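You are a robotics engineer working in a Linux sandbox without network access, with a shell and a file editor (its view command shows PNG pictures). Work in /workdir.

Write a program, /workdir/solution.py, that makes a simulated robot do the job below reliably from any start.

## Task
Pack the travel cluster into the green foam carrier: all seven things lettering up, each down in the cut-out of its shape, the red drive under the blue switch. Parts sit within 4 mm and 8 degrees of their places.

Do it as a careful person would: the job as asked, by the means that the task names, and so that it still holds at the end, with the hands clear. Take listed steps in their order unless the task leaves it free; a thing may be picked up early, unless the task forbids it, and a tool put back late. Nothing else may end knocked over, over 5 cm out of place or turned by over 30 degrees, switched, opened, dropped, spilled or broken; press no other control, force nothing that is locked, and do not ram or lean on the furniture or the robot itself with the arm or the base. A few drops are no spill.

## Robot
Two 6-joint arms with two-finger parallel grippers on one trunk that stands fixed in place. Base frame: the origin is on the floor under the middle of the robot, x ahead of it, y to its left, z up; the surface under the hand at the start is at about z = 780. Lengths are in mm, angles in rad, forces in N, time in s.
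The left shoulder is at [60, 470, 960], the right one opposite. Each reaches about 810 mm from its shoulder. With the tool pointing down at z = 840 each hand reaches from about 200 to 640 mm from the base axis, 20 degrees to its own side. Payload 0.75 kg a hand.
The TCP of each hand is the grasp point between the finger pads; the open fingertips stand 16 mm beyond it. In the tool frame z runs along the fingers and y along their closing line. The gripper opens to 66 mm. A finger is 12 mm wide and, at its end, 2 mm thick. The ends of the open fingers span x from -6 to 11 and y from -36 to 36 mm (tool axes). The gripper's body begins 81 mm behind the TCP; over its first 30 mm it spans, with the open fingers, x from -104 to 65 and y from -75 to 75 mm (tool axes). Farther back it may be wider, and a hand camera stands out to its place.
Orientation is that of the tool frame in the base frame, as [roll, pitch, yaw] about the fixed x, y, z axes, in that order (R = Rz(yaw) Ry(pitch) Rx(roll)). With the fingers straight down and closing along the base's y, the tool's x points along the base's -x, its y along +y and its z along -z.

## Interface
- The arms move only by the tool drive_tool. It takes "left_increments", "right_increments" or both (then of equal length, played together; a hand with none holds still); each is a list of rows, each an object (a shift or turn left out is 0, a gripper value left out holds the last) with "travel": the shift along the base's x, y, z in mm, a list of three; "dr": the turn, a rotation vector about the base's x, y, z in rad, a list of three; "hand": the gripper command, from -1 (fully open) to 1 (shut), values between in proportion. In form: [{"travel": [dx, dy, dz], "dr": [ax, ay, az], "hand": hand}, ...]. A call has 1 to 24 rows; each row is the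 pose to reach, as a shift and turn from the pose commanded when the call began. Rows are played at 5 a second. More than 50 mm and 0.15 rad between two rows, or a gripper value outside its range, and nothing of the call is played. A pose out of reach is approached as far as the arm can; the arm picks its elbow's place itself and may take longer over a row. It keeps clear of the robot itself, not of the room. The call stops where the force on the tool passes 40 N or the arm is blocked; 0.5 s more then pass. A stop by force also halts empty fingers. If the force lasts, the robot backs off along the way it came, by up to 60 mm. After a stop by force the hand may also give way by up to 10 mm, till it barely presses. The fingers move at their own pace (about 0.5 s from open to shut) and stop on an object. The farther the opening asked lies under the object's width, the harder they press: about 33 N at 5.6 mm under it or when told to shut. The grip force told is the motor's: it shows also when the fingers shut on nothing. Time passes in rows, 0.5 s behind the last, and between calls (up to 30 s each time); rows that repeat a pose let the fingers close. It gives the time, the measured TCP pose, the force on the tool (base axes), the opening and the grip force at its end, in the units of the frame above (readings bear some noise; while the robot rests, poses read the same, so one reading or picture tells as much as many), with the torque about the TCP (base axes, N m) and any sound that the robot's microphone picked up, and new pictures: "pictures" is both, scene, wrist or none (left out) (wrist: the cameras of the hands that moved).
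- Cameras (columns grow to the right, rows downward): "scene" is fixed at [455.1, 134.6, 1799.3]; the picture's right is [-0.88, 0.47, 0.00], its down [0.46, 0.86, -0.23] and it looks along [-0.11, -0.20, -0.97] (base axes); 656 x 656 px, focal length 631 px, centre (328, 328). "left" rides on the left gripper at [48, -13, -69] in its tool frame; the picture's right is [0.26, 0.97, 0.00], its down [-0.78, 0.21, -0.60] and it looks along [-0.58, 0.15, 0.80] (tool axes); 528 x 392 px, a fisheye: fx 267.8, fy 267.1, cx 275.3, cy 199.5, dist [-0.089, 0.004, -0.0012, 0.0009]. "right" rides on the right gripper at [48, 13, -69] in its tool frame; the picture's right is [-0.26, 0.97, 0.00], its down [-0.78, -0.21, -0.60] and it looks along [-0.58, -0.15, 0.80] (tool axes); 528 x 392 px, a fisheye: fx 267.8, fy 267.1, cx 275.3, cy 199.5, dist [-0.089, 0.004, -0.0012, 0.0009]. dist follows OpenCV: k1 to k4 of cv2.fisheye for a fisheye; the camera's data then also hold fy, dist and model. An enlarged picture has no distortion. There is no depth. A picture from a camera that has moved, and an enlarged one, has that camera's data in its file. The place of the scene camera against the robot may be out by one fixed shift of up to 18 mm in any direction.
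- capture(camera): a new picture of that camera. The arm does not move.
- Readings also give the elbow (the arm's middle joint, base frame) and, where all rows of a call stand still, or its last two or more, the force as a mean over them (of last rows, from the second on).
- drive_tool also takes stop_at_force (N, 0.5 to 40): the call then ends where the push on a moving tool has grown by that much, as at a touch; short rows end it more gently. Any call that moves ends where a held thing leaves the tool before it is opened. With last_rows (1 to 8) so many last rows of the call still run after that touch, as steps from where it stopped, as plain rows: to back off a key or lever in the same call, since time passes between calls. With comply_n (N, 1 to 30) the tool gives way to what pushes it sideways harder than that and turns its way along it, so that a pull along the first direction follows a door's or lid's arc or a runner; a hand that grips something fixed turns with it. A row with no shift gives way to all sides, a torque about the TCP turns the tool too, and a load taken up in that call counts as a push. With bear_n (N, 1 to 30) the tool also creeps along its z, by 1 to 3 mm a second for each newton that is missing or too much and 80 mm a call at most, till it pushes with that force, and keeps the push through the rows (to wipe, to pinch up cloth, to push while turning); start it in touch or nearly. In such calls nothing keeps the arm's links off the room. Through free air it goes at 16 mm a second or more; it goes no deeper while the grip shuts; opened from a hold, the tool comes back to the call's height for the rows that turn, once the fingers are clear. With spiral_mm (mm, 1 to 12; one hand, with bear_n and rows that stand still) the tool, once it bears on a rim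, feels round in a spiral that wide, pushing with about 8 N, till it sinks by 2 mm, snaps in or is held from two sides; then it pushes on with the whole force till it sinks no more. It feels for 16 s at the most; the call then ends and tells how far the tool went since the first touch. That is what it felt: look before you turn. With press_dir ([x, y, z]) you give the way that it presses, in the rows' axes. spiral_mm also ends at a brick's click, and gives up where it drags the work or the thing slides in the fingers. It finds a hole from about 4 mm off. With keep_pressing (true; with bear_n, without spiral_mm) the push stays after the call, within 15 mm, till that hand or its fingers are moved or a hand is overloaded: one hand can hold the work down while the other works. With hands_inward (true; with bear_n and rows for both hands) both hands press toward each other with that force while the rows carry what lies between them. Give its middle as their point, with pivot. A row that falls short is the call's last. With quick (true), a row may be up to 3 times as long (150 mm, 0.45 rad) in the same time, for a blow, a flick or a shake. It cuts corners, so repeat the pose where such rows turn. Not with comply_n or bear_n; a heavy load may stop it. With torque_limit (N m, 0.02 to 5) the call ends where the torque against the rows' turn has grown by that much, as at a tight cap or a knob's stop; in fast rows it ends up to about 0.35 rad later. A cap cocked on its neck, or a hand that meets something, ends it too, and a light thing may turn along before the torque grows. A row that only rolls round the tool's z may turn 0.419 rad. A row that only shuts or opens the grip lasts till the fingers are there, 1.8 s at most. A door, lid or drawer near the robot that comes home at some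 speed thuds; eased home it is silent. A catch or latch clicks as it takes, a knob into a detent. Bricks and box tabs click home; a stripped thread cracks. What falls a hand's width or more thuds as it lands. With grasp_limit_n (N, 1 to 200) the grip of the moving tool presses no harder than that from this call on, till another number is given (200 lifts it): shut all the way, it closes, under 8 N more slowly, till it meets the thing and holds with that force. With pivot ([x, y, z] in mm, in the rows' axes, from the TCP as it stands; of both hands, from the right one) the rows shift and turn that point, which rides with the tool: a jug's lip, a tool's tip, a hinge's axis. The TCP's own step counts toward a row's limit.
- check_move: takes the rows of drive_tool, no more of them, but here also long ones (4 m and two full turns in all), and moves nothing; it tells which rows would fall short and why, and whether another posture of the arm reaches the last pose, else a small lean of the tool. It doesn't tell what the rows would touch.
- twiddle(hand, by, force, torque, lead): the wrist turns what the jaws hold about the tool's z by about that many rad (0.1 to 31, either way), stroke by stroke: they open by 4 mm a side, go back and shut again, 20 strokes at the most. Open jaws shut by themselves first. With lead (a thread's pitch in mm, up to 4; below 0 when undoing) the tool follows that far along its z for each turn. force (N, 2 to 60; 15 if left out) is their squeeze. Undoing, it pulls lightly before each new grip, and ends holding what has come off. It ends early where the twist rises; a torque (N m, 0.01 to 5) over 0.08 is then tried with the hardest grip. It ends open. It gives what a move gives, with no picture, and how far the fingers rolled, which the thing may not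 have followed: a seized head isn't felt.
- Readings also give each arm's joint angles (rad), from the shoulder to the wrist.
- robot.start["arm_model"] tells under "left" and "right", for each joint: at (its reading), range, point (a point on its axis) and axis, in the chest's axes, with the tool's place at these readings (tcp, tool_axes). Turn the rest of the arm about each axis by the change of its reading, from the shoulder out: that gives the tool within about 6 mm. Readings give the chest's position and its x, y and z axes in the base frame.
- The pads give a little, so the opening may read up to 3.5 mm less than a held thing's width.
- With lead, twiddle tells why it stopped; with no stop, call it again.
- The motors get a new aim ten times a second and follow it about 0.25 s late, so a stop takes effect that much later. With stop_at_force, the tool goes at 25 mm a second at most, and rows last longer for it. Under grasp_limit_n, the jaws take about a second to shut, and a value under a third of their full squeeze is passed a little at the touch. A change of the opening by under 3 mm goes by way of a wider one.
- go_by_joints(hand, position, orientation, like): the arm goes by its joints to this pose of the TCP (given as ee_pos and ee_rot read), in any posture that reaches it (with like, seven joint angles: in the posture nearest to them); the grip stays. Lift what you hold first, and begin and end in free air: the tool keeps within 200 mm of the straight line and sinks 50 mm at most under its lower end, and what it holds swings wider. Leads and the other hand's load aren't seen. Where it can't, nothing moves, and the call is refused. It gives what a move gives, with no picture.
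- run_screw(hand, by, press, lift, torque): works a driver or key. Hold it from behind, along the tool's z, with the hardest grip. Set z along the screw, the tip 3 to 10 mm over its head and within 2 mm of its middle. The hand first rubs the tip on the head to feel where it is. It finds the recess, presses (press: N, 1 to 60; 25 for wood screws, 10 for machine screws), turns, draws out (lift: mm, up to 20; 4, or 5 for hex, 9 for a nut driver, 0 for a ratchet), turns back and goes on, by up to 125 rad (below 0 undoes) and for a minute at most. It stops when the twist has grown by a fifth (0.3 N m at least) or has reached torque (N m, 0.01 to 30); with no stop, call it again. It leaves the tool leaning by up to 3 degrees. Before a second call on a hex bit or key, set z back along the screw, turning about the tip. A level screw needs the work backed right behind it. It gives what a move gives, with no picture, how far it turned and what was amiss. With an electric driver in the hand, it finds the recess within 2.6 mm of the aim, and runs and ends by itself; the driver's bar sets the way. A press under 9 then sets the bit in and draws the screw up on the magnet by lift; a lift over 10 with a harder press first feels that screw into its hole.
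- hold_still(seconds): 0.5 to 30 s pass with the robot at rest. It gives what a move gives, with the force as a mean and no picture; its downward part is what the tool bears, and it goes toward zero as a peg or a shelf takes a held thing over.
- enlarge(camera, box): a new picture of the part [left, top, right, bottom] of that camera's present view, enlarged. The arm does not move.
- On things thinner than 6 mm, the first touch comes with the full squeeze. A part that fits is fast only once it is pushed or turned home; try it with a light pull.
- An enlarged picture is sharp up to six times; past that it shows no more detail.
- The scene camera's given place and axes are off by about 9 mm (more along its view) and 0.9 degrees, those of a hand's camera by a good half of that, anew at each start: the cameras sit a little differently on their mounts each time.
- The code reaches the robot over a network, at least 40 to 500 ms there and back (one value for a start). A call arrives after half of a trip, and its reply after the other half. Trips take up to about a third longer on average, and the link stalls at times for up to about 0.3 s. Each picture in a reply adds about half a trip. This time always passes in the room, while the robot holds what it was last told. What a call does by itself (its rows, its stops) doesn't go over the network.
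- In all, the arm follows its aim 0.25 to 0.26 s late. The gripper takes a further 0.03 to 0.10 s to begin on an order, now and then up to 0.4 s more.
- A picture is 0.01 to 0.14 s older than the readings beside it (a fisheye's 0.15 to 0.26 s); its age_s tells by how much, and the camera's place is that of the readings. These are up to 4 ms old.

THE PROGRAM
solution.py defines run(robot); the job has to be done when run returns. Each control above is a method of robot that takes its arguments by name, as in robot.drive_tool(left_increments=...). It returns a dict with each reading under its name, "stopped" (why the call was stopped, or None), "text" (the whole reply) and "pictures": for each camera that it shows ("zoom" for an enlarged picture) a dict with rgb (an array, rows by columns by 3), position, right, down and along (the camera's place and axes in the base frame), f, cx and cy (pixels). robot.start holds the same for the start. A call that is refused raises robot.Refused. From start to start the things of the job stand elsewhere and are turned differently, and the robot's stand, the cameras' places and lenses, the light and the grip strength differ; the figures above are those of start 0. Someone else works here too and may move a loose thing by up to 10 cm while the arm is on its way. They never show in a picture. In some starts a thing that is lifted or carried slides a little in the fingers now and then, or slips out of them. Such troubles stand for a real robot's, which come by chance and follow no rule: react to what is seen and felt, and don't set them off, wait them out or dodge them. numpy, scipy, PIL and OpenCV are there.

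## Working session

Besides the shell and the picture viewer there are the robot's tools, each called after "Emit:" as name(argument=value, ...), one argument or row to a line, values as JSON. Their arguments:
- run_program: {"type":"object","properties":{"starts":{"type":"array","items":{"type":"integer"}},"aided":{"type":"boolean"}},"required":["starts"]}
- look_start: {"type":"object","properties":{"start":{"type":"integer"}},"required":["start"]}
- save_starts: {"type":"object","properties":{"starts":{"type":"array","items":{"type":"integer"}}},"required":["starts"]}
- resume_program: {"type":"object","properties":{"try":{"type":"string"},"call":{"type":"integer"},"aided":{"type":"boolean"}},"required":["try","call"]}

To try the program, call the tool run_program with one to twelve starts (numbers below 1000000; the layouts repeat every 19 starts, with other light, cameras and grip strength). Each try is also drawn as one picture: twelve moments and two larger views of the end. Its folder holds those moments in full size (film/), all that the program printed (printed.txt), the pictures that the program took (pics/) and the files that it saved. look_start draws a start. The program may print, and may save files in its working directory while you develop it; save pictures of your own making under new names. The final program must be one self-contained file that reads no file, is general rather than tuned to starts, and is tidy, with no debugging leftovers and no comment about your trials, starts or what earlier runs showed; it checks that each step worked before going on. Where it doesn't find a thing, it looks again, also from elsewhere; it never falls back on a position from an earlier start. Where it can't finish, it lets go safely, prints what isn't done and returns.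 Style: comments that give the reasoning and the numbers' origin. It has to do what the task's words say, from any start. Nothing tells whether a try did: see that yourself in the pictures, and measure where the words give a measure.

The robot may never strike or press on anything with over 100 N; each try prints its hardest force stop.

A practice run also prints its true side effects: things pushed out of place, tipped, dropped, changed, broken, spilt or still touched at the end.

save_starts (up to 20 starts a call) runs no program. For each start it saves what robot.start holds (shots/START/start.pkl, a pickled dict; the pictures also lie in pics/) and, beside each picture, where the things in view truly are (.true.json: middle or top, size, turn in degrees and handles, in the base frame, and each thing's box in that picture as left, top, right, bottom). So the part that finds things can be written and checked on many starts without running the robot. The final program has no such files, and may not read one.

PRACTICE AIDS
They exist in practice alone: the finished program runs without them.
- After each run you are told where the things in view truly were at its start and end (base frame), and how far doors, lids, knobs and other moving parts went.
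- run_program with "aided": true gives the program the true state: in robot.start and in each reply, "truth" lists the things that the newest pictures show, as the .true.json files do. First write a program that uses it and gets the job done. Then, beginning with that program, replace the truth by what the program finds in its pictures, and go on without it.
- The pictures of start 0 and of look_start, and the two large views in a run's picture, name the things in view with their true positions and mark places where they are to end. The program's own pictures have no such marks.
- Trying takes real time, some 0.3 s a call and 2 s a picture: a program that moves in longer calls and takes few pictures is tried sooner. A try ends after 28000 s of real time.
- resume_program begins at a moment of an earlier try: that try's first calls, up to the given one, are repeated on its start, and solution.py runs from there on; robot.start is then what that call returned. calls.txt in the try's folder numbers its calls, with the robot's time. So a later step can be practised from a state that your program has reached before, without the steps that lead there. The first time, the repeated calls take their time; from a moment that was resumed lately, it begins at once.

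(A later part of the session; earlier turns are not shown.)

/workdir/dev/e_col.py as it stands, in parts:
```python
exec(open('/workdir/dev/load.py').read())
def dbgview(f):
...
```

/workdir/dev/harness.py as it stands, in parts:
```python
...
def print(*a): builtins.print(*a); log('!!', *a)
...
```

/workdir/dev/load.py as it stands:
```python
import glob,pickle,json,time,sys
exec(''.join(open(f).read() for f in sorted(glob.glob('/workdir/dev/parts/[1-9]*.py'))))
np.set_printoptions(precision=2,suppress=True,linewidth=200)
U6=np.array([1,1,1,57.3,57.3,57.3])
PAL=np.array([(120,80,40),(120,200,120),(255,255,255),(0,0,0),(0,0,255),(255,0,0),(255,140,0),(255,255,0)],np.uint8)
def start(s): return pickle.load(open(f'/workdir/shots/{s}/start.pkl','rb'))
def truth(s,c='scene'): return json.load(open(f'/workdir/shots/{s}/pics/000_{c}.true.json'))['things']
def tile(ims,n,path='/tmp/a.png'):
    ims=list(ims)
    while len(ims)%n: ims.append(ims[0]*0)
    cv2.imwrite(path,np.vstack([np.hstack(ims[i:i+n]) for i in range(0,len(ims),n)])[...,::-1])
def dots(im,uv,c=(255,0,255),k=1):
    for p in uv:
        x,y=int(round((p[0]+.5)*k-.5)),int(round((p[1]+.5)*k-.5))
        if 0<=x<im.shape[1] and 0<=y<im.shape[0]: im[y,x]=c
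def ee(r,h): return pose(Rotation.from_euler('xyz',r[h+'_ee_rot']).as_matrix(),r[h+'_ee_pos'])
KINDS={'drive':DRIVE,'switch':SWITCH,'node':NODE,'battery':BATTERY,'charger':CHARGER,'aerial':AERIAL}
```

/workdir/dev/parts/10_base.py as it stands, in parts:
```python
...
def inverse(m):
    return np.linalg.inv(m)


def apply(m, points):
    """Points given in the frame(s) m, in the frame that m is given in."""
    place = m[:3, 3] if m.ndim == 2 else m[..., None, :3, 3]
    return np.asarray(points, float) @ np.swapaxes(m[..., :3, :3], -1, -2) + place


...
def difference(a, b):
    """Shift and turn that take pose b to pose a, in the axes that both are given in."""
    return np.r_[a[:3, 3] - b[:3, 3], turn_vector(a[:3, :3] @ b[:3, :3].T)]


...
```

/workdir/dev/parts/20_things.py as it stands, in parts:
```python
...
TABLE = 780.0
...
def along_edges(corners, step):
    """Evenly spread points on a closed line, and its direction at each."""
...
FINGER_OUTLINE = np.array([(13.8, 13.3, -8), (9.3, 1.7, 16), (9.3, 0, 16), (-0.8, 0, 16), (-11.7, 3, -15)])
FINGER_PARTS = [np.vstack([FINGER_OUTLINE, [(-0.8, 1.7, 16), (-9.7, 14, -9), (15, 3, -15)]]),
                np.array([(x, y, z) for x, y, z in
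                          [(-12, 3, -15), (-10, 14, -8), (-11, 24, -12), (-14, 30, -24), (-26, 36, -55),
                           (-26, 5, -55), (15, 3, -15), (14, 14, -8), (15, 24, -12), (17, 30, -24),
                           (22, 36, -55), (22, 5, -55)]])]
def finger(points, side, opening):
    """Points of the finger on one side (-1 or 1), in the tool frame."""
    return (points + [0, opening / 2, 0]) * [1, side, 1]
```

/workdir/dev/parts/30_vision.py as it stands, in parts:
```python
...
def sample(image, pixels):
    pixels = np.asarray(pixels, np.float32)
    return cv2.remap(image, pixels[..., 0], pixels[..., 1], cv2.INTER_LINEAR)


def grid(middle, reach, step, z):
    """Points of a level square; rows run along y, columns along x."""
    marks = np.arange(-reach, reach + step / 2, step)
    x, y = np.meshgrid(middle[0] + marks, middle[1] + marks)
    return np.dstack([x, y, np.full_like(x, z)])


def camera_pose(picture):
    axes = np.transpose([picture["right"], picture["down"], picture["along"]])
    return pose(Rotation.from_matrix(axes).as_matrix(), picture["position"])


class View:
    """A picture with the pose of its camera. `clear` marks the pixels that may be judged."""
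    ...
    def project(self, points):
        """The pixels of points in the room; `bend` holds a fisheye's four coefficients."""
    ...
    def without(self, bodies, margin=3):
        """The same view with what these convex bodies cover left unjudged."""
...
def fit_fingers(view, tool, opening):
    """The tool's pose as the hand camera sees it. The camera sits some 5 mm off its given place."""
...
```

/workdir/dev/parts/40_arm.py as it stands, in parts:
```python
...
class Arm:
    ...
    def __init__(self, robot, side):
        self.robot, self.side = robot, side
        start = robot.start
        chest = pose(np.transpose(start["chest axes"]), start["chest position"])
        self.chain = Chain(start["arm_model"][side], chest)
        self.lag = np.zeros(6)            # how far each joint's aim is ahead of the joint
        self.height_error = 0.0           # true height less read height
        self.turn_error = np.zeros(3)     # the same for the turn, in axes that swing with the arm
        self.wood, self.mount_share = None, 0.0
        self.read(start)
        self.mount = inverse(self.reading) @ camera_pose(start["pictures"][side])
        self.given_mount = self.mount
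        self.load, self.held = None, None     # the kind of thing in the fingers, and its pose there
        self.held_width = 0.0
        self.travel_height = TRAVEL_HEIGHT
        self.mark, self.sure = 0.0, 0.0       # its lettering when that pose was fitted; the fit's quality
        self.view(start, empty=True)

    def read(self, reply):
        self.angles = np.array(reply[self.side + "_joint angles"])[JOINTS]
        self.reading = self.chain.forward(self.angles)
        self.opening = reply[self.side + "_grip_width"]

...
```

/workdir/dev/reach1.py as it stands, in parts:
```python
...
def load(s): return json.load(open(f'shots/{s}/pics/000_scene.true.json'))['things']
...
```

```bash
cd /workdir/runs; grep -H "  shift" 0{19,2}*/log.txt | sed -E 's/array|np.float64//g; s/\/log.txt:  shift//' | cut -c1-170; head -30 027_start106/calls.txt | cut -c1-200; cat 027_start106/pics/000_right.json
```

```text
019_start61 [-4.9 12.3 -3.1] [(([ 3.2,  0.9, -2. ]), (-1.1), (0.91)), (([-0.3,  0.1, -3.2]), (-0.3), (0.89))]
019_start62 [ 23.1  -1.8 -11.1] [(([-0.5, -3.9,  3. ]), (2.9), (0.92)), (([-5.4,  0.8,  2.8]), (-4.4), (0.95))]
019_start64 [-11.   10.7   4.5] [(([ 0.6,  0.8, -1.7]), (-1.0), (0.97)), (([ 4.8, -1. , -6.3]), (2.8), (0.92))]
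019_start65 [-16.8  15.7  13.6] [(([-1.1, -0.1,  1. ]), (0.3), (0.92)), (([-0.4,  0.4,  0.1]), (-0.3), (0.99))]
019_start66 [ 5.4 -3.3 -2.8] [(([ 1.5,  0.9, -0.8]), (-0.8), (0.97)), (([ 0.9, -0.9,  1.5]), (1.4), (0.94))]
019_start68 [10.9 19.3  1.6] [(([-0.8, -1.7, -1.4]), (3.0), (0.99)), (([-2.2,  0.6, -1.1]), (4.4), (0.83))]
019_start69 [-17.   -3.6  13.8] [(([-0.7,  0.6, -1.7]), (-1.1), (0.96)), (([2.9, 0.5, 1.7]), (3.1), (0.96))]
019_start70 [-7.3 -6.4 -3.7] [(([-3.7,  2.4,  3.9]), (-0.9), (0.98)), (([ 2. , -0.3, -1.2]), (1.7), (0.92))]
020_start71 [  2.8 -23.4   1.5] [(([-0.9, -1. , -0.4]), (2.5), (0.92)), (([-4.1, -1.7,  5.1]), (6.4), (0.83))]
020_start72 [ 37.2   7.1 -10.6] [(([ 4.5, -1.4, -4.2]), (-1.3), (0.93)), (([ 1.6,  3.7, -0.2]), (16.9), (0.7))]
020_start73 [ 6.  21.3  0.4] [(([1. , 2.1, 0. ]), (-1.9), (0.96)), (([-0.4,  0.1, -1.9]), (-0.6), (0.95))]
020_start74 [17.9 11.1  9.9] [(([-0.2,  0.5,  0.8]), (-0.9), (0.96)), (([ 0.8, -0.1,  3.1]), (-0.2), (0.99))]
020_start75 [-5.1 -4.7 -1.1] [(([-2.8, -0.5,  2.6]), (1.9), (0.99)), (([-0.6,  1.3,  0.8]), (-1.3), (0.98))]
020_start80 [-9.5  6.4 -9.2] [(([ 3.1,  0.9, -1.2]), (-1.4), (0.97)), (([-0.2,  0.2, -2.2]), (-1.2), (0.97))]
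020_start81 [22.4 -6.  -4.1] [(([-0.4, -3.8,  2.8]), (3.6), (0.98)), (([-5.4,  1.4,  2.2]), (-3.3), (0.91))]
020_start83 [-8.  -5.7 -3.1] [(([ 0.5,  0.7, -0.3]), (-0.2), (0.96)), (([ 4.6, -1.1, -4.9]), (2.4), (0.94))]
021_start102 [ -9.1   4.7 -27.8] [(([ 0.8,  0.7, -0.8]), (-1.0), (0.96)), (([ 4.6, -0.5, -5.7]), (1.9), (0.94))]
021_start76 [-1.  -0.2 14.3] [(([-1.6,  0.2, -0.1]), (0.1), (0.96)), (([ 0.1, -0.5,  2.3]), (-1.0), (0.94))]
021_start77 [-16.8  13.4 -11.7] [(([-3.9,  0.7,  3.9]), (1.7), (0.98)), (([ 3. , -0.7,  1.9]), (1.7), (0.93))]
021_start78 [-15.7 -22.3 -15.9] [(([ 1.3,  3.6, -1.5]), (-4.0), (0.98)), (([-0.1,  1.3, -3.8]), (-2.3), (0.98))]
021_start79 [-25.8  -4.2  -2.4] [(([4.9, 1. , 5.2]), (-6.5), (0.94)), (([-3.6,  0. , -0.2]), (-0.4), (0.96))]
021_start82 [ -1.9  -0.5 -14.4] [(([-6.8, -0.7,  7.7]), (2.6), (0.96)), (([0.8, 1.9, 0.8]), (-1.5), (0.93))]
021_start84 [-7.4  6.4  2.1] [(([-1.1,  0.3,  2. ]), (0.4), (0.92)), (([-0.5,  0. ,  0.9]), (0.3), (0.92))]
021_start92 [  8.  -24.5  -2.6] [(([ 0.9,  2.2, -0.1]), (-2.4), (0.97)), (([-0.2, -0.4, -2. ]), (0.0), (1.0))]
022_start85 [-20.5 -11.9 -13.5] [(([ 1.3,  0.8, -0.6]), (-0.8), (0.99)), (([ 0.4, -0.3,  1.3]), (1.4), (0.93))]
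022_start86 [-25.5  -4.  -11.1] [(([-1.5, -0.8,  1.9]), (1.6), (0.97)), (([ 1.9, -0.8,  1.7]), (1.2), (1.0))]
022_start87 [-6.1 -1.  -5.3] [(([-0.6, -1.6, -1.9]), (3.3), (0.99)), (([-3. ,  0.4, -0.8]), (-1.7), (0.96))]
022_start88 [30.3 -2.2  4.8] [(([-0.5,  0.5, -1.8]), (0.2), (1.0)), (([ 1.9, -0.5,  1.2]), (1.2), (0.95))]
022_start89 [ 12.7 -18.1  -3.4] [(([-3.5,  2.8,  3.9]), (-0.9), (0.96)), (([ 1.9, -0.4, -1.4]), (1.4), (0.91))]
022_start90 [ 10.7 -10.1  -8. ] [(([-0.6, -0.8, -1.3]), (3.0), (0.96)), (([-4.5, -1.5,  5. ]), (0.3), (0.95))]
022_start92 [  8.6 -24.7  -2.6] [(([ 0.8,  2.2, -0. ]), (-2.1), (0.97)), (([-0.3, -0.2, -1.8]), (-0.8), (1.0))]
022_start93 [ 18.4  13.3 -13.9] [(([-0.2,  0.6,  0.5]), (-1.1), (0.95)), (([ 0.6, -0.7,  2.8]), (-0.5), (0.96))]
023_start0 [-20.   -7.1  -5.3] [(([-1.4,  0.3, -0.2]), (0.0), (0.98)), (([-0.3, -0.2,  1.8]), (-0.8), (0.99))]
023_start10 [  6.4 -10.2  -4.6] [(([-1.6, -1.2,  1.8]), (1.3), (0.92)), (([ 2.1, -1.3,  1.9]), (1.0), (0.94))]
023_start15 [ 24.7  16.9 -13.3] [(([ 4.6, -1.6, -3.5]), (-2.1), (0.98)), (([1.7, 3.7, 0.3]), (-2.0), (0.98))]
023_start18 [-15.1   0.4  -1.2] [(([-2.5, -0.1,  2.7]), (2.2), (0.95)), (([-0.8,  1.2,  0.3]), (-1.3), (0.97))]
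023_start2 [ -2.8 -19.3  10.2] [(([1.5, 3.5, 0.4]), (-4.1), (0.97)), (([-0.4,  1.3, -2.5]), (-3.4), (0.98))]
023_start3 [-18.2   1.5 -24.1] [(([4.4, 1. , 5.5]), (-5.6), (0.98)), (([-3. , -0.2, -0.2]), (4.7), (0.83))]
023_start6 [-10.6  22.5   8.4] [(([-6.8, -0.6,  7.8]), (2.2), (0.98)), (([1.4, 2.7, 1.2]), (0.6), (0.92))]
023_start7 [-0.9 -0.5 -4.6] [(([ 0.9,  1. , -1.2]), (-1.1), (0.97)), (([ 4.7, -1.2, -6.2]), (2.8), (0.98))]
024_start0 [-20.5  -7.2  -5.3] [(([-1.3,  0.3, -0.2]), (-0.6), (0.98)), (([-0.2, -0.3,  1.7]), (-0.5), (0.99))]
024_start10 [  6.3 -10.1  -4.6] [(([-1.6, -1.2,  1.9]), (1.5), (0.92)), (([ 2.2, -1.3,  1.9]), (1.0), (0.94))]
024_start15 [ 24.6  17.5 -13.3] [(([ 4.5, -1.7, -3.6]), (-0.8), (0.98)), (([1.7, 3.7, 0.2]), (-2.3), (0.98))]
024_start18 [-15.2  -0.   -1.2] [(([-2.4, -0.2,  2.7]), (2.4), (0.94)), (([-0.8,  1.2,  0.4]), (-1.0), (0.97))]
024_start2 [ -2.7 -19.6  10.2] [(([1.5, 3.6, 0.5]), (-4.4), (0.97)), (([-0.3,  1.3, -2.5]), (-3.1), (0.98))]
024_start22 [ 29.3  -2.2 -15.4] [(([4.3, 1.2, 5. ]), (-6.2), (1.0)), (([-3.4,  0.2,  0.9]), (0.3), (0.97))]
024_start6 [-10.4  22.5   8.4] [(([-6.8, -0.6,  7.8]), (2.4), (0.98)), (([1.3, 2.8, 1.3]), (0.2), (0.93))]
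024_start7 [-0.9 -0.9 -4.6] [(([ 0.9,  1.1, -1.2]), (-1.2), (0.97)), (([ 4.7, -1.3, -6.2]), (3.3), (0.98))]
025_start10 [  6.6 -10.1  -4.6] [(([-1.6, -1.2,  1.8]), (1.3), (0.92)), (([ 2.1, -1.4,  1.9]), (1.9), (0.94))]
025_start15 [ 24.4  17.3 -13.3] [(([ 4.6, -1.6, -3.5]), (-1.9), (0.98)), (([1.7, 3.8, 0.2]), (-2.6), (0.98))]
025_start25 [ -6.2   5.2 -33.8] [(([-6.7, -0.5,  6.9]), (2.1), (0.93)), (([1.8, 2.8, 0.5]), (0.7), (0.94))]
025_start5 [ 15.6  -8.2 -13.8] [(([-0.5, -3.6,  2.4]), (2.2), (0.95)), (([-5. ,  1.6,  2.2]), (-3.6), (0.96))]
025_start7 [-0.9 -0.8 -4.6] [(([ 0.9,  1. , -1.1]), (-0.9), (0.97)), (([ 4.7, -1.2, -6.2]), (3.3), (0.98))]
025_start9 [  2.4  14.4 -16.1] [(([ 1.2,  0.9, -1.5]), (-1.1), (1.0)), (([ 0.5, -0.9,  0.7]), (1.0), (0.9))]
026_start100 [-9.7 12.7 12.9] [(([-0.4, -3.7,  2.1]), (2.8), (0.95)), (([-5.4,  1.5,  1.6]), (-4.1), (0.96))]
026_start101 [-6.6 -8.4  7.4] [(([-6.8, -0.8,  7.8]), (2.4), (0.92)), (([0.2, 1.3, 1. ]), (-3.3), (0.9))]
026_start94 [8.2 4.1 0.6] [(([-2.7, -0.2,  3.3]), (2.4), (0.97)), (([-0.5,  1.1,  1.4]), (-0.8), (1.0))]
026_start95 [-13.5  -9.6  -0.2] [(([-1.8,  0.3, -1.2]), (0.6), (0.92)), (([-0.1, -0.6,  1.3]), (-0.6), (0.97))]
026_start96 [ 18.6  25.8 -13.1] [(([-4. ,  1.2,  4.7]), (0.3), (0.95)), (([ 3. , -0.6,  2.6]), (1.0), (0.99))]
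026_start97 [-3.8  7.8 -1.9] [(([ 1.2,  3.2, -0.7]), (-3.7), (0.98)), (([-0.3,  1.5, -3.2]), (-3.1), (0.93))]
026_start98 [-10.2   2.5  -4. ] [(([4.9, 1.2, 5.9]), (-6.1), (0.97)), (([-2.8, -0.1,  0.1]), (6.0), (0.84))]
026_start99 [-14.1 -15.3  -5.3] [(([ 3.2,  0.8, -1.8]), (-1.5), (1.0)), (([-0. ,  0.7, -2.8]), (-0.6), (0.96))]
027_start103 [ 18.8 -20.1   9.9] [(([-1.2, -0. ,  1.8]), (0.6), (0.93)), (([-0.5,  0.4,  0.8]), (0.5), (0.94))]
027_start104 [-26.9  -9.7  -7.5] [(([ 1.2,  1.1, -1. ]), (-1.2), (1.0)), (([ 0.6, -0.5,  1.3]), (1.7), (0.93))]
027_start105 [ 9.1 -2.7 10.3] [(([-1.5, -1. ,  2. ]), (1.7), (0.93)), (([ 2.1, -0.8,  1.9]), (1.9), (0.92))]
027_start106 [  9.2   7.5 -22.1] [(([-0.9, -1.8, -1.3]), (3.4), (0.92)), (([-3.1,  0.1,  0.4]), (16.6), (0.61))]
027_start108 [  9.8 -31.7  -8.4] [(([-3.7,  2.3,  3.5]), (-1.2), (1.0)), (([ 1.7, -0.8, -1.8]), (1.7), (0.96))]
027_start112 [ 0.4 17.   5.3] [(([-0.3,  0.6,  0.1]), (-1.6), (0.97)), (([ 1. , -0.4,  2.4]), (-1.0), (0.96))]
027_start117 [20.9 -5.2 -6.5] [(([4.6, 1.6, 6. ]), (-7.1), (0.92)), (([-3.2, -0.4,  0.1]), (4.4), (0.81))]
027_start136 [-10.  -10.6   2.3] [(([4.6, 1.3, 5.2]), (-5.5), (0.96)), (([-3.6, -0. ,  0. ]), (-0.4), (1.0))]
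1 5.0 s drive_tool
2 7.8 s drive_tool
3 8.0 s capture
4 13.0 s drive_tool
5 13.9 s drive_tool
6 19.0 s drive_tool
7 23.6 s drive_tool
8 24.5 s drive_tool
9 29.3 s drive_tool
10 29.5 s capture
11 30.2 s capture
12 37.7 s drive_tool
13 38.7 s drive_tool
14 40.7 s drive_tool
15 41.6 s drive_tool
16 43.6 s drive_tool
17 45.0 s drive_tool
18 46.2 s drive_tool
19 47.9 s drive_tool
20 52.3 s drive_tool
21 52.5 s capture
22 59.8 s drive_tool
23 60.7 s drive_tool
24 62.5 s drive_tool
25 63.5 s drive_tool
26 65.3 s drive_tool
27 66.6 s drive_tool
28 67.9 s drive_tool
29 69.0 s drive_tool
30 70.7 s drive_tool
{"position": [317.5, -347.8, 1128.6], "right": [0.2524, 0.9676, -0.0048], "down": [0.7838, -0.2016, 0.5875], "along": [0.5675, -0.1521, -0.8092], "f": 267.8, "cx": 275.3, "cy": 199.5, "fy": 267.1, "dist": [-0.089, 0.004, -0.0012, 0.0009], "model": "fisheye", "age_s": 0.243}
```

```bash
cd /workdir/dev; cat > e_fing.py <<'E'
exec(open('/workdir/dev/load.py').read())
import os
S=sorted(int(d) for d in os.listdir('/workdir/shots')) if len(sys.argv)<2 else eval(sys.argv[1])
ims=[]; shares=[]
for s in S:
    st=start(s)
    for h in('left','right'):
        p=st['pictures'][h]; v=View(p,camera_pose(p)); T=ee(st,h); t=time.time()
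        T2,sh,n=fit_fingers(v,T,st[h+'_grip_width']); shares.append(sh)
        if sh<0.87 or len(S)<8:
            print(s,h,difference(inverse(T)@T2,np.eye(4))*U6,f"{sh:.2f} {n} wood {v.wood} {time.time()-t:.2f}s")
            im=cv2.resize(v.rgb,None,fx=2,fy=2,interpolation=cv2.INTER_CUBIC); im=np.uint8(255*(im/255)**0.7)
            for sd in(-1,1): dots(im,v.project(apply(T2,along_edges(finger(FINGER_OUTLINE,sd,st[h+'_grip_width']),0.5)[0])),(0,255,255),2)
            im=im[180:640,260:1000].copy(); cv2.putText(im,f'{s} {h} {sh:.2f}',(5,25),0,0.8,(255,255,255),2); ims.append(im)
print(np.percentile(shares,[0,5,25,50,75]))
if ims: tile(ims[:12],3)
E
python3 e_fing.py
```

```text
3 right [ 0.19 -2.89  1.32 -0.02  0.17  0.26] 0.83 148 wood [ 0.26 -0.41  3.8 ] 0.13s
4 left [-5.13  4.9   1.05 -0.09 -0.11  0.04] 0.87 154 wood [ 0.29 -0.44  4.64] 0.13s
9 right [-1.18  0.06  6.76  0.    0.3   0.  ] 0.85 152 wood [ 0.3  -0.44  4.81] 0.14s
11 right [ 2.9   2.39 -0.8  -0.19  0.06  0.56] 0.85 151 wood [ 0.36 -0.47  3.84] 0.14s
21 right [10.29  0.92  2.51  0.04  0.31  0.11] 0.81 144 wood [ 0.32 -0.47  4.61] 0.17s
31 left [-3.25  5.39 -9.38  0.26  0.08 -0.33] 0.83 147 wood [ 0.3  -0.43  3.95] 0.18s
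34 left [-5.66 -3.11 12.8   0.37  0.15 -0.26] 0.75 134 wood [ 0.29 -0.43  4.85] 0.15s
34 right [-2.64  5.1  -5.22 -0.43  0.18  0.97] 0.81 145 wood [ 0.28 -0.36  4.07] 0.16s
36 left [ 5.28 -0.44  0.18 -0.04 -0.23  0.23] 0.79 140 wood [ 0.33 -0.44  4.59] 0.16s
79 left [ 3.03  0.91 -4.52 -0.09 -0.01  0.85] 0.82 146 wood [ 0.29 -0.42  4.57] 0.18s
94 left [ 6.89 -1.09 -4.49  0.02 -0.06 -0.06] 0.80 143 wood [ 0.37 -0.49  4.61] 0.15s
97 left [  0.87  -3.42 -16.09  -0.51  -0.01   1.21] 0.76 136 wood [ 0.29 -0.44  4.56] 0.17s
98 right [  7.16   4.4  -14.98  -0.54  -0.01   1.22] 0.84 149 wood [ 0.3  -0.39  3.55] 0.17s
99 left [ 2.95  3.59 -7.73 -0.29  0.16  0.61] 0.79 140 wood [ 0.36 -0.49  4.37] 0.18s
100 right [-3.71  4.89  2.22 -0.03 -0.08 -0.11] 0.86 153 wood [ 0.23 -0.38  4.78] 0.17s
105 right [-7.47  0.93  2.55  0.03 -0.02  0.02] 0.78 139 wood [ 0.28 -0.44  4.81] 0.14s
106 left [ 1.41  0.94 -1.91 -0.24  0.16  0.17] 0.82 146 wood [ 0.3  -0.48  4.55] 0.14s
106 right [  4.58   0.56 -11.13   0.38   0.28  -0.79] 0.59 105 wood [ 0.26 -0.39  3.73] 0.13s
117 right [ 0.5  -0.06 -4.22 -0.51  0.27  0.98] 0.80 143 wood [ 0.3  -0.42  4.24] 0.12s
[0.59 0.8  0.89 0.95 0.98]
```

View /tmp/a.png

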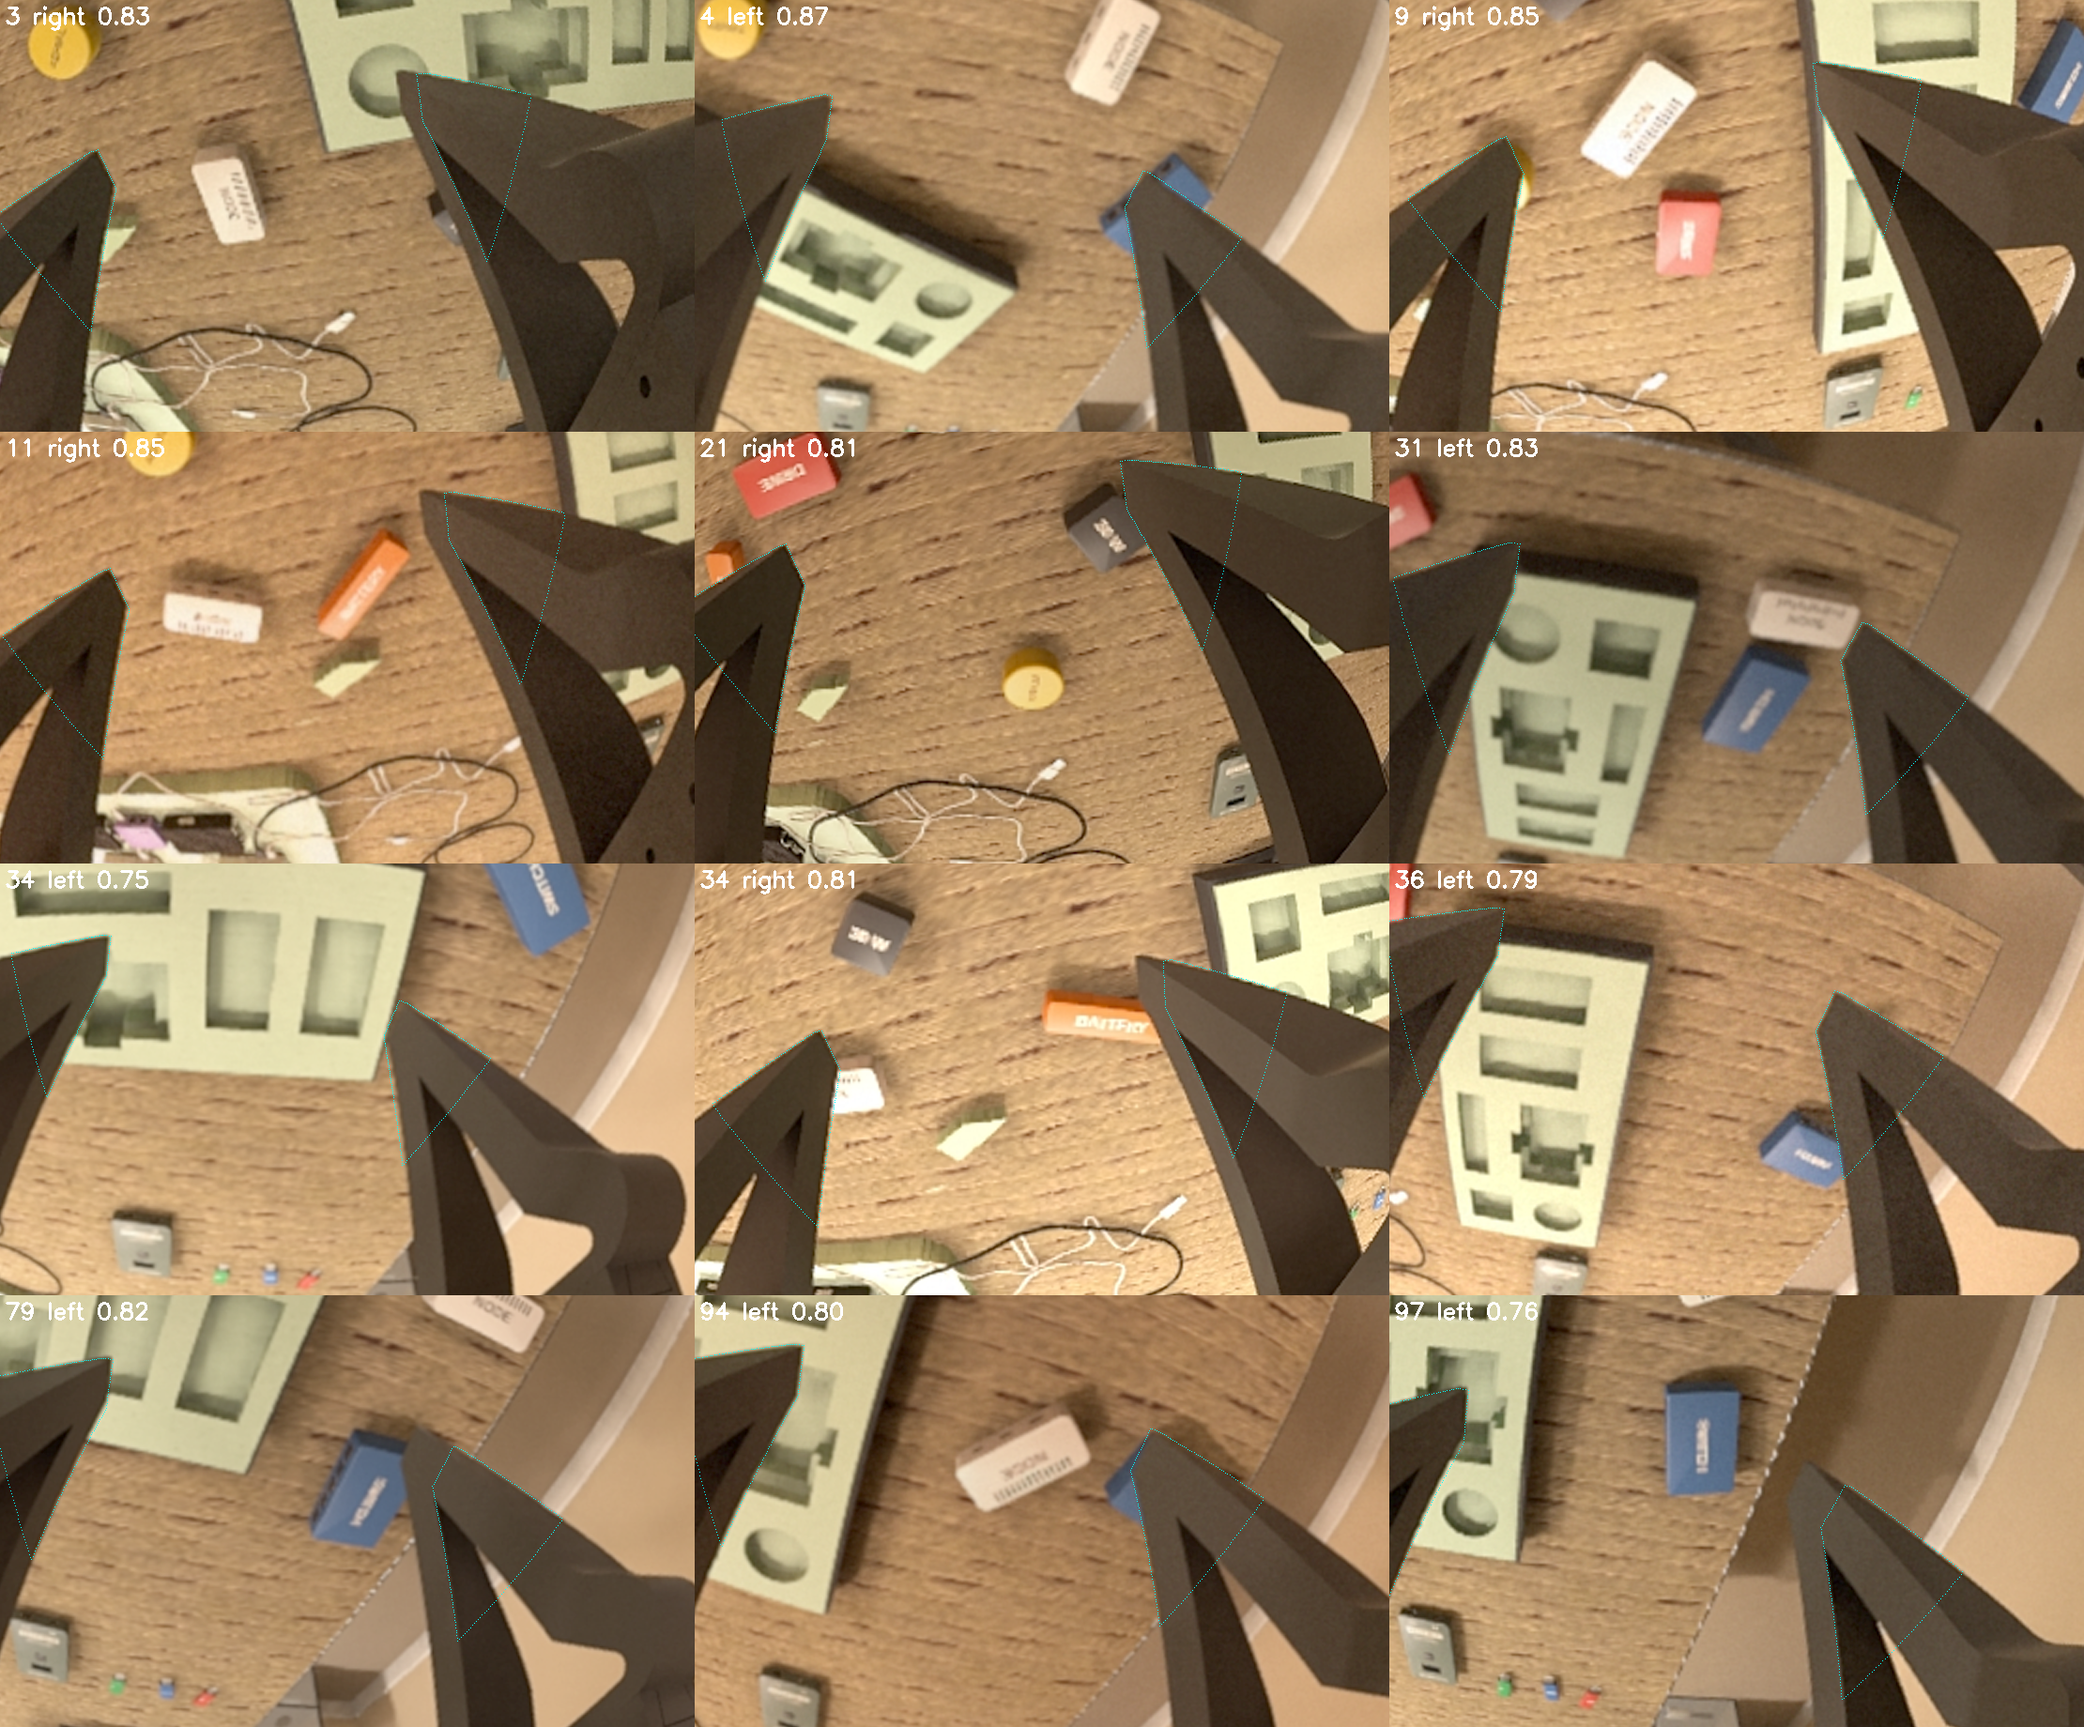

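```bash
cd /workdir/dev; cat > e_wood.py <<'E'
exec(open('/workdir/dev/load.py').read())
import os
S=sorted(int(d) for d in os.listdir('/workdir/shots'))
R=[]
for s in S:
    st=start(s)
    for h in('left','right','scene'):
        p=st['pictures'][h]; v=View(p,camera_pose(p)); tone=v.tone+v.wood
        px=v.project(grid((600,0),300,4,TABLE)); t=sample(tone,px)[sample(v.clear,px)>0.99]
        b=t[(np.abs(t[:,:2]-[0.35,-0.5])<0.25).all(1)]
        new=np.median(b[b[:,2]>np.percentile(b[:,2],90)-0.7],0)
        if h!='scene':
            T=ee(st,h); w=v.without([apply(T,finger(P,sd,66)) for P in FINGER_PARTS for sd in(-1,1)],25)
        else: w=v
        px=w.project(grid((600,0),300,4,TABLE)); t=sample(tone,px)[sample(w.clear,px)>0.99]
        b2=t[(np.abs(t[:,:2]-[0.35,-0.5])<0.25).all(1)]; m=np.median(b2,0)
        R.append((s,h,*v.wood,*new,*m,len(b),len(b2)))
        if abs(v.wood-new).max()>0.1 or abs(m-new).max()>0.1: print(s,h,v.wood,new,m,len(b),len(b2))
for h in('left','right','scene'):
    A=np.array([r[2:] for r in R if r[1]==h]); print(h,'old',np.percentile(A[:,2],[0,10,50,90,100]),'new',np.percentile(A[:,5],[0,10,50,90,100]),'masked',np.percentile(A[:,8],[0,10,50,90,100]), 'new-old',np.median(A[:,3:6]-A[:,:3],0))
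E
python3 e_wood.py
```

```text
0 left [ 0.34 -0.45  4.4 ] [ 0.33 -0.45  4.75] [ 0.34 -0.46  4.67] 15882 6919
0 right [ 0.28 -0.41  4.74] [ 0.28 -0.43  4.93] [ 0.28 -0.43  4.93] 18532 10321
1 left [ 0.32 -0.45  4.51] [ 0.31 -0.46  4.8 ] [ 0.32 -0.47  4.74] 17652 8248
1 right [ 0.33 -0.45  4.64] [ 0.34 -0.47  4.81] [ 0.34 -0.47  4.81] 19792 10657
2 left [ 0.35 -0.47  4.46] [ 0.33 -0.47  4.71] [ 0.34 -0.48  4.67] 17794 8548
3 left [ 0.3  -0.44  4.5 ] [ 0.3  -0.47  4.69] [ 0.3  -0.47  4.69] 17615 9685
3 right [ 0.26 -0.41  3.8 ] [ 0.29 -0.47  4.72] [ 0.29 -0.47  4.71] 16925 6696
4 left [ 0.29 -0.44  4.64] [ 0.3  -0.46  4.87] [ 0.31 -0.46  4.83] 18914 8050
4 right [ 0.35 -0.47  4.6 ] [ 0.35 -0.49  4.78] [ 0.35 -0.49  4.77] 21075 11054
5 left [ 0.28 -0.4   4.62] [ 0.29 -0.42  4.78] [ 0.3  -0.42  4.74] 17516 9274
5 right [ 0.32 -0.46  4.23] [ 0.33 -0.48  4.52] [ 0.33 -0.48  4.5 ] 18399 8856
6 left [ 0.29 -0.41  4.53] [ 0.31 -0.46  4.96] [ 0.32 -0.47  4.97] 17653 6127
7 left [ 0.37 -0.45  4.56] [ 0.35 -0.46  4.79] [ 0.35 -0.46  4.76] 18571 8315
7 right [ 0.31 -0.43  4.64] [ 0.29 -0.44  4.88] [ 0.31 -0.45  4.81] 18842 8184
8 left [ 0.34 -0.47  4.32] [ 0.32 -0.47  4.62] [ 0.33 -0.47  4.6 ] 17567 8181
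8 right [ 0.28 -0.45  4.61] [ 0.28 -0.46  4.75] [ 0.28 -0.46  4.74] 18054 10691
9 left [ 0.31 -0.45  4.64] [ 0.3  -0.46  4.93] [ 0.3  -0.46  4.9 ] 18040 9300
9 right [ 0.3  -0.44  4.81] [ 0.29 -0.45  5.05] [ 0.3  -0.45  5.03] 18473 9507
10 left [ 0.28 -0.46  4.64] [ 0.29 -0.47  4.91] [ 0.29 -0.48  4.89] 18403 7480
10 right [ 0.32 -0.47  4.63] [ 0.33 -0.48  4.81] [ 0.33 -0.49  4.81] 18519 10438
11 left [ 0.29 -0.46  4.55] [ 0.29 -0.47  4.66] [ 0.29 -0.47  4.63] 17629 9851
11 right [ 0.36 -0.47  3.84] [ 0.35 -0.5   4.79] [ 0.37 -0.52  4.68] 18193 4915
12 left [ 0.31 -0.43  4.47] [ 0.33 -0.45  4.8 ] [ 0.33 -0.45  4.69] 17498 7489
12 right [ 0.33 -0.45  4.48] [ 0.34 -0.46  4.65] [ 0.34 -0.46  4.66] 19565 11554
13 left [ 0.3  -0.47  4.69] [ 0.3  -0.47  4.91] [ 0.31 -0.48  4.86] 18366 8985
13 right [ 0.2  -0.38  4.71] [ 0.2  -0.39  4.85] [ 0.2  -0.39  4.86] 17010 9120
14 left [ 0.31 -0.46  4.76] [ 0.31 -0.47  4.9 ] [ 0.31 -0.47  4.89] 18132 9911
14 right [ 0.33 -0.46  4.51] [ 0.35 -0.49  4.74] [ 0.35 -0.5   4.75] 20237 9458
15 left [ 0.29 -0.4   4.84] [ 0.29 -0.41  4.97] [ 0.29 -0.41  4.94] 18227 10470
15 right [ 0.25 -0.37  4.57] [ 0.25 -0.39  4.86] [ 0.26 -0.4   4.79] 16005 6986
16 left [ 0.33 -0.46  4.72] [ 0.32 -0.47  4.91] [ 0.33 -0.47  4.85] 18311 9952
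16 right [ 0.3  -0.44  4.76] [ 0.31 -0.46  5.02] [ 0.32 -0.46  4.98] 21478 10004
17 left [ 0.31 -0.45  4.42] [ 0.3  -0.47  4.99] [ 0.31 -0.48  4.92] 17029 7305
17 right [ 0.28 -0.47  4.92] [ 0.28 -0.49  5.05] [ 0.28 -0.49  5.05] 20563 11993
18 left [ 0.31 -0.46  4.87] [ 0.31 -0.47  5.05] [ 0.31 -0.47  5.04] 19001 11018
18 right [ 0.35 -0.46  4.47] [ 0.35 -0.49  4.8 ] [ 0.35 -0.49  4.73] 18801 9226
19 left [ 0.25 -0.4   4.69] [ 0.25 -0.42  4.96] [ 0.25 -0.42  4.95] 16926 7405
19 right [ 0.23 -0.42  4.7 ] [ 0.24 -0.44  4.86] [ 0.24 -0.44  4.87] 19723 10664
20 left [ 0.32 -0.46  4.66] [ 0.33 -0.48  4.85] [ 0.33 -0.49  4.8 ] 17902 8552
20 right [ 0.27 -0.45  4.5 ] [ 0.28 -0.46  4.87] [ 0.29 -0.47  4.84] 18412 8951
21 left [ 0.31 -0.44  4.56] [ 0.31 -0.45  4.76] [ 0.32 -0.45  4.7 ] 17270 8592
21 right [ 0.32 -0.47  4.61] [ 0.32 -0.49  4.74] [ 0.33 -0.49  4.73] 19923 11020
22 left [ 0.29 -0.37  4.81] [ 0.27 -0.39  5.03] [ 0.28 -0.4   5.02] 16969 8093
22 right [ 0.23 -0.36  4.87] [ 0.23 -0.37  4.99] [ 0.23 -0.38  4.95] 11542 6389
23 left [ 0.33 -0.45  4.49] [ 0.34 -0.47  4.72] [ 0.35 -0.47  4.66] 18706 8559
23 right [ 0.32 -0.44  4.51] [ 0.33 -0.46  4.7 ] [ 0.33 -0.46  4.69] 20909 10369
24 left [ 0.31 -0.43  4.62] [ 0.32 -0.45  4.8 ] [ 0.32 -0.45  4.77] 17634 9087
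24 right [ 0.31 -0.41  4.48] [ 0.33 -0.44  4.69] [ 0.33 -0.44  4.69] 19291 10088
25 left [ 0.3  -0.45  4.61] [ 0.31 -0.47  4.88] [ 0.31 -0.48  4.84] 18288 6227
25 right [ 0.29 -0.45  4.87] [ 0.29 -0.46  4.98] [ 0.29 -0.46  4.98] 20169 12036
26 left [ 0.28 -0.46  4.8 ] [ 0.28 -0.47  5.07] [ 0.29 -0.47  5.04] 17857 8321
26 right [ 0.3  -0.46  4.78] [ 0.3  -0.48  5.  ] [ 0.3  -0.48  5.  ] 20203 10764
27 left [ 0.26 -0.44  4.55] [ 0.27 -0.46  4.8 ] [ 0.27 -0.46  4.78] 18302 9059
27 right [ 0.31 -0.45  4.41] [ 0.33 -0.47  4.58] [ 0.33 -0.47  4.59] 19099 10260
28 left [ 0.33 -0.45  4.63] [ 0.32 -0.47  4.95] [ 0.33 -0.47  4.91] 18555 9547
28 right [ 0.33 -0.47  4.81] [ 0.31 -0.5   5.19] [ 0.32 -0.5   5.17] 19990 9668
29 left [ 0.3  -0.49  4.67] [ 0.3  -0.5   4.92] [ 0.3  -0.5   4.89] 17124 6366
29 right [ 0.22 -0.43  5.01] [ 0.23 -0.45  5.17] [ 0.23 -0.46  5.17] 18590 9399
30 left [ 0.29 -0.45  4.74] [ 0.29 -0.45  4.9 ] [ 0.29 -0.46  4.88] 18657 10585
30 right [ 0.33 -0.47  4.53] [ 0.35 -0.51  4.78] [ 0.35 -0.51  4.76] 19805 7931
31 left [ 0.3  -0.43  3.95] [ 0.31 -0.45  4.52] [ 0.32 -0.45  4.38] 16405 6554
31 right [ 0.27 -0.42  4.63] [ 0.27 -0.43  4.87] [ 0.28 -0.43  4.86] 20440 11757
32 left [ 0.26 -0.42  4.6 ] [ 0.25 -0.43  4.96] [ 0.25 -0.43  4.92] 17739 9026
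32 right [ 0.27 -0.43  4.98] [ 0.27 -0.43  5.17] [ 0.27 -0.44  5.17] 18185 9604
33 left [ 0.32 -0.43  4.6 ] [ 0.31 -0.44  4.82] [ 0.32 -0.45  4.79] 18480 10160
33 right [ 0.28 -0.4   4.57] [ 0.27 -0.42  4.82] [ 0.29 -0.43  4.79] 17431 8919
34 left [ 0.29 -0.43  4.85] [ 0.28 -0.43  4.99] [ 0.28 -0.44  4.97] 18627 10396
34 right [ 0.28 -0.36  4.07] [ 0.28 -0.44  5.06] [ 0.31 -0.45  4.93] 15418 3701
35 left [ 0.36 -0.49  4.6 ] [ 0.34 -0.49  4.76] [ 0.35 -0.49  4.71] 18400 9669
35 right [ 0.26 -0.43  4.58] [ 0.25 -0.44  4.85] [ 0.26 -0.45  4.86] 20651 11095
36 left [ 0.33 -0.44  4.59] [ 0.33 -0.45  4.89] [ 0.34 -0.46  4.83] 17624 7665
36 right [ 0.31 -0.43  4.75] [ 0.31 -0.45  4.91] [ 0.32 -0.45  4.89] 20450 10671
37 left [ 0.31 -0.46  4.68] [ 0.31 -0.47  4.8 ] [ 0.32 -0.48  4.76] 19396 11032
37 right [ 0.31 -0.44  4.41] [ 0.32 -0.46  4.71] [ 0.33 -0.46  4.73] 17945 7763
74 left [ 0.3  -0.47  4.49] [ 0.31 -0.48  4.67] [ 0.32 -0.49  4.64] 18052 8001
74 right [ 0.34 -0.48  4.26] [ 0.35 -0.51  4.44] [ 0.35 -0.51  4.45] 20472 11283
79 left [ 0.29 -0.42  4.57] [ 0.29 -0.43  4.8 ] [ 0.29 -0.43  4.79] 16654 8555
79 right [ 0.26 -0.39  4.53] [ 0.28 -0.4   4.69] [ 0.27 -0.41  4.72] 15304 8215
89 left [ 0.31 -0.44  4.55] [ 0.29 -0.44  4.94] [ 0.3  -0.44  4.89] 18254 8911
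89 right [ 0.31 -0.46  4.57] [ 0.31 -0.47  4.77] [ 0.31 -0.48  4.76] 18924 10809
93 left [ 0.26 -0.47  4.52] [ 0.28 -0.48  4.76] [ 0.29 -0.49  4.71] 17860 8130
93 right [ 0.32 -0.47  4.44] [ 0.33 -0.49  4.57] [ 0.34 -0.5   4.58] 20431 10845
94 left [ 0.37 -0.49  4.61] [ 0.36 -0.49  4.73] [ 0.36 -0.49  4.71] 19624 11357
94 right [ 0.28 -0.41  4.68] [ 0.28 -0.43  4.95] [ 0.28 -0.44  4.95] 18763 9063
95 left [ 0.25 -0.43  4.74] [ 0.25 -0.45  5.05] [ 0.25 -0.45  5.04] 17531 7565
95 right [ 0.22 -0.43  4.78] [ 0.22 -0.44  4.99] [ 0.22 -0.45  4.99] 18696 10582
96 left [ 0.32 -0.47  4.18] [ 0.33 -0.48  4.6 ] [ 0.34 -0.49  4.54] 17317 7644
96 right [ 0.34 -0.47  4.65] [ 0.35 -0.48  4.78] [ 0.35 -0.49  4.8 ] 20737 11525
97 left [ 0.29 -0.44  4.56] [ 0.29 -0.44  4.81] [ 0.29 -0.45  4.76] 17432 7977
97 right [ 0.28 -0.43  4.69] [ 0.29 -0.44  4.86] [ 0.29 -0.45  4.87] 19982 10991
98 left [ 0.33 -0.44  4.48] [ 0.32 -0.45  4.67] [ 0.33 -0.45  4.64] 16714 8660
98 right [ 0.3  -0.39  3.55] [ 0.32 -0.44  4.5 ] [ 0.32 -0.44  4.47] 16118 5373
99 left [ 0.36 -0.49  4.37] [ 0.36 -0.49  4.72] [ 0.37 -0.5   4.65] 18150 8389
99 right [ 0.3  -0.46  4.56] [ 0.31 -0.48  4.72] [ 0.3  -0.48  4.74] 20496 11466
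100 left [ 0.35 -0.45  4.67] [ 0.33 -0.45  4.86] [ 0.34 -0.45  4.83] 18470 9412
100 right [ 0.23 -0.38  4.78] [ 0.23 -0.39  4.9 ] [ 0.23 -0.39  4.89] 17038 10588
101 left [ 0.34 -0.46  4.48] [ 0.34 -0.47  4.78] [ 0.34 -0.48  4.74] 17818 5850
103 left [ 0.37 -0.47  4.51] [ 0.35 -0.47  4.72] [ 0.36 -0.48  4.69] 18958 9989
103 right [ 0.46 -0.49  4.76] [ 0.46 -0.5   4.92] [ 0.46 -0.51  4.91] 21183 12101
104 left [ 0.36 -0.45  4.48] [ 0.35 -0.46  4.71] [ 0.35 -0.46  4.68] 17972 9211
104 right [ 0.34 -0.46  4.5 ] [ 0.35 -0.47  4.78] [ 0.35 -0.48  4.77] 18335 8734
105 left [ 0.32 -0.44  4.62] [ 0.32 -0.46  4.87] [ 0.33 -0.46  4.83] 16643 6290
105 right [ 0.28 -0.44  4.81] [ 0.28 -0.46  4.99] [ 0.29 -0.46  4.99] 18570 9648
106 left [ 0.3  -0.48  4.55] [ 0.3  -0.49  4.72] [ 0.3 -0.5  4.7] 18491 10097
106 right [ 0.26 -0.39  3.73] [ 0.29 -0.48  4.72] [ 0.31 -0.49  4.61] 15994 3690
108 left [ 0.28 -0.4   4.3 ] [ 0.28 -0.41  4.74] [ 0.29 -0.41  4.71] 15293 6990
108 right [ 0.31 -0.4   4.67] [ 0.31 -0.42  4.82] [ 0.31 -0.42  4.83] 17691 9948
112 left [ 0.31 -0.45  4.64] [ 0.31 -0.46  4.9 ] [ 0.31 -0.47  4.88] 18186 8176
112 right [ 0.26 -0.4   4.84] [ 0.27 -0.42  5.03] [ 0.27 -0.42  5.04] 21033 11427
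117 left [ 0.33 -0.46  4.64] [ 0.32 -0.47  4.8 ] [ 0.33 -0.47  4.76] 17203 9130
117 right [ 0.3  -0.42  4.24] [ 0.31 -0.46  4.88] [ 0.31 -0.46  4.92] 16290 5453
136 left [ 0.3  -0.44  4.76] [ 0.29 -0.46  4.93] [ 0.29 -0.46  4.92] 17770 9299
136 right [ 0.34 -0.45  4.38] [ 0.36 -0.49  4.82] [ 0.36 -0.49  4.81] 14698 4268
left old [3.95 4.41 4.6  4.76 4.87] new [4.52 4.68 4.8  4.98 5.07] masked [4.38 4.64 4.78 4.96 5.04] new-old [-0.   -0.01  0.23]
right old [3.55 4.24 4.6  4.82 5.01] new [4.44 4.61 4.82 5.03 5.19] masked [4.45 4.6  4.81 5.01 5.17] new-old [ 0.   -0.02  0.19]
scene old [4.54 4.68 4.81 4.94 5.01] new [4.58 4.71 4.83 4.96 5.02] masked [4.54 4.68 4.81 4.94 5.01] new-old [-0.    0.    0.02]
```

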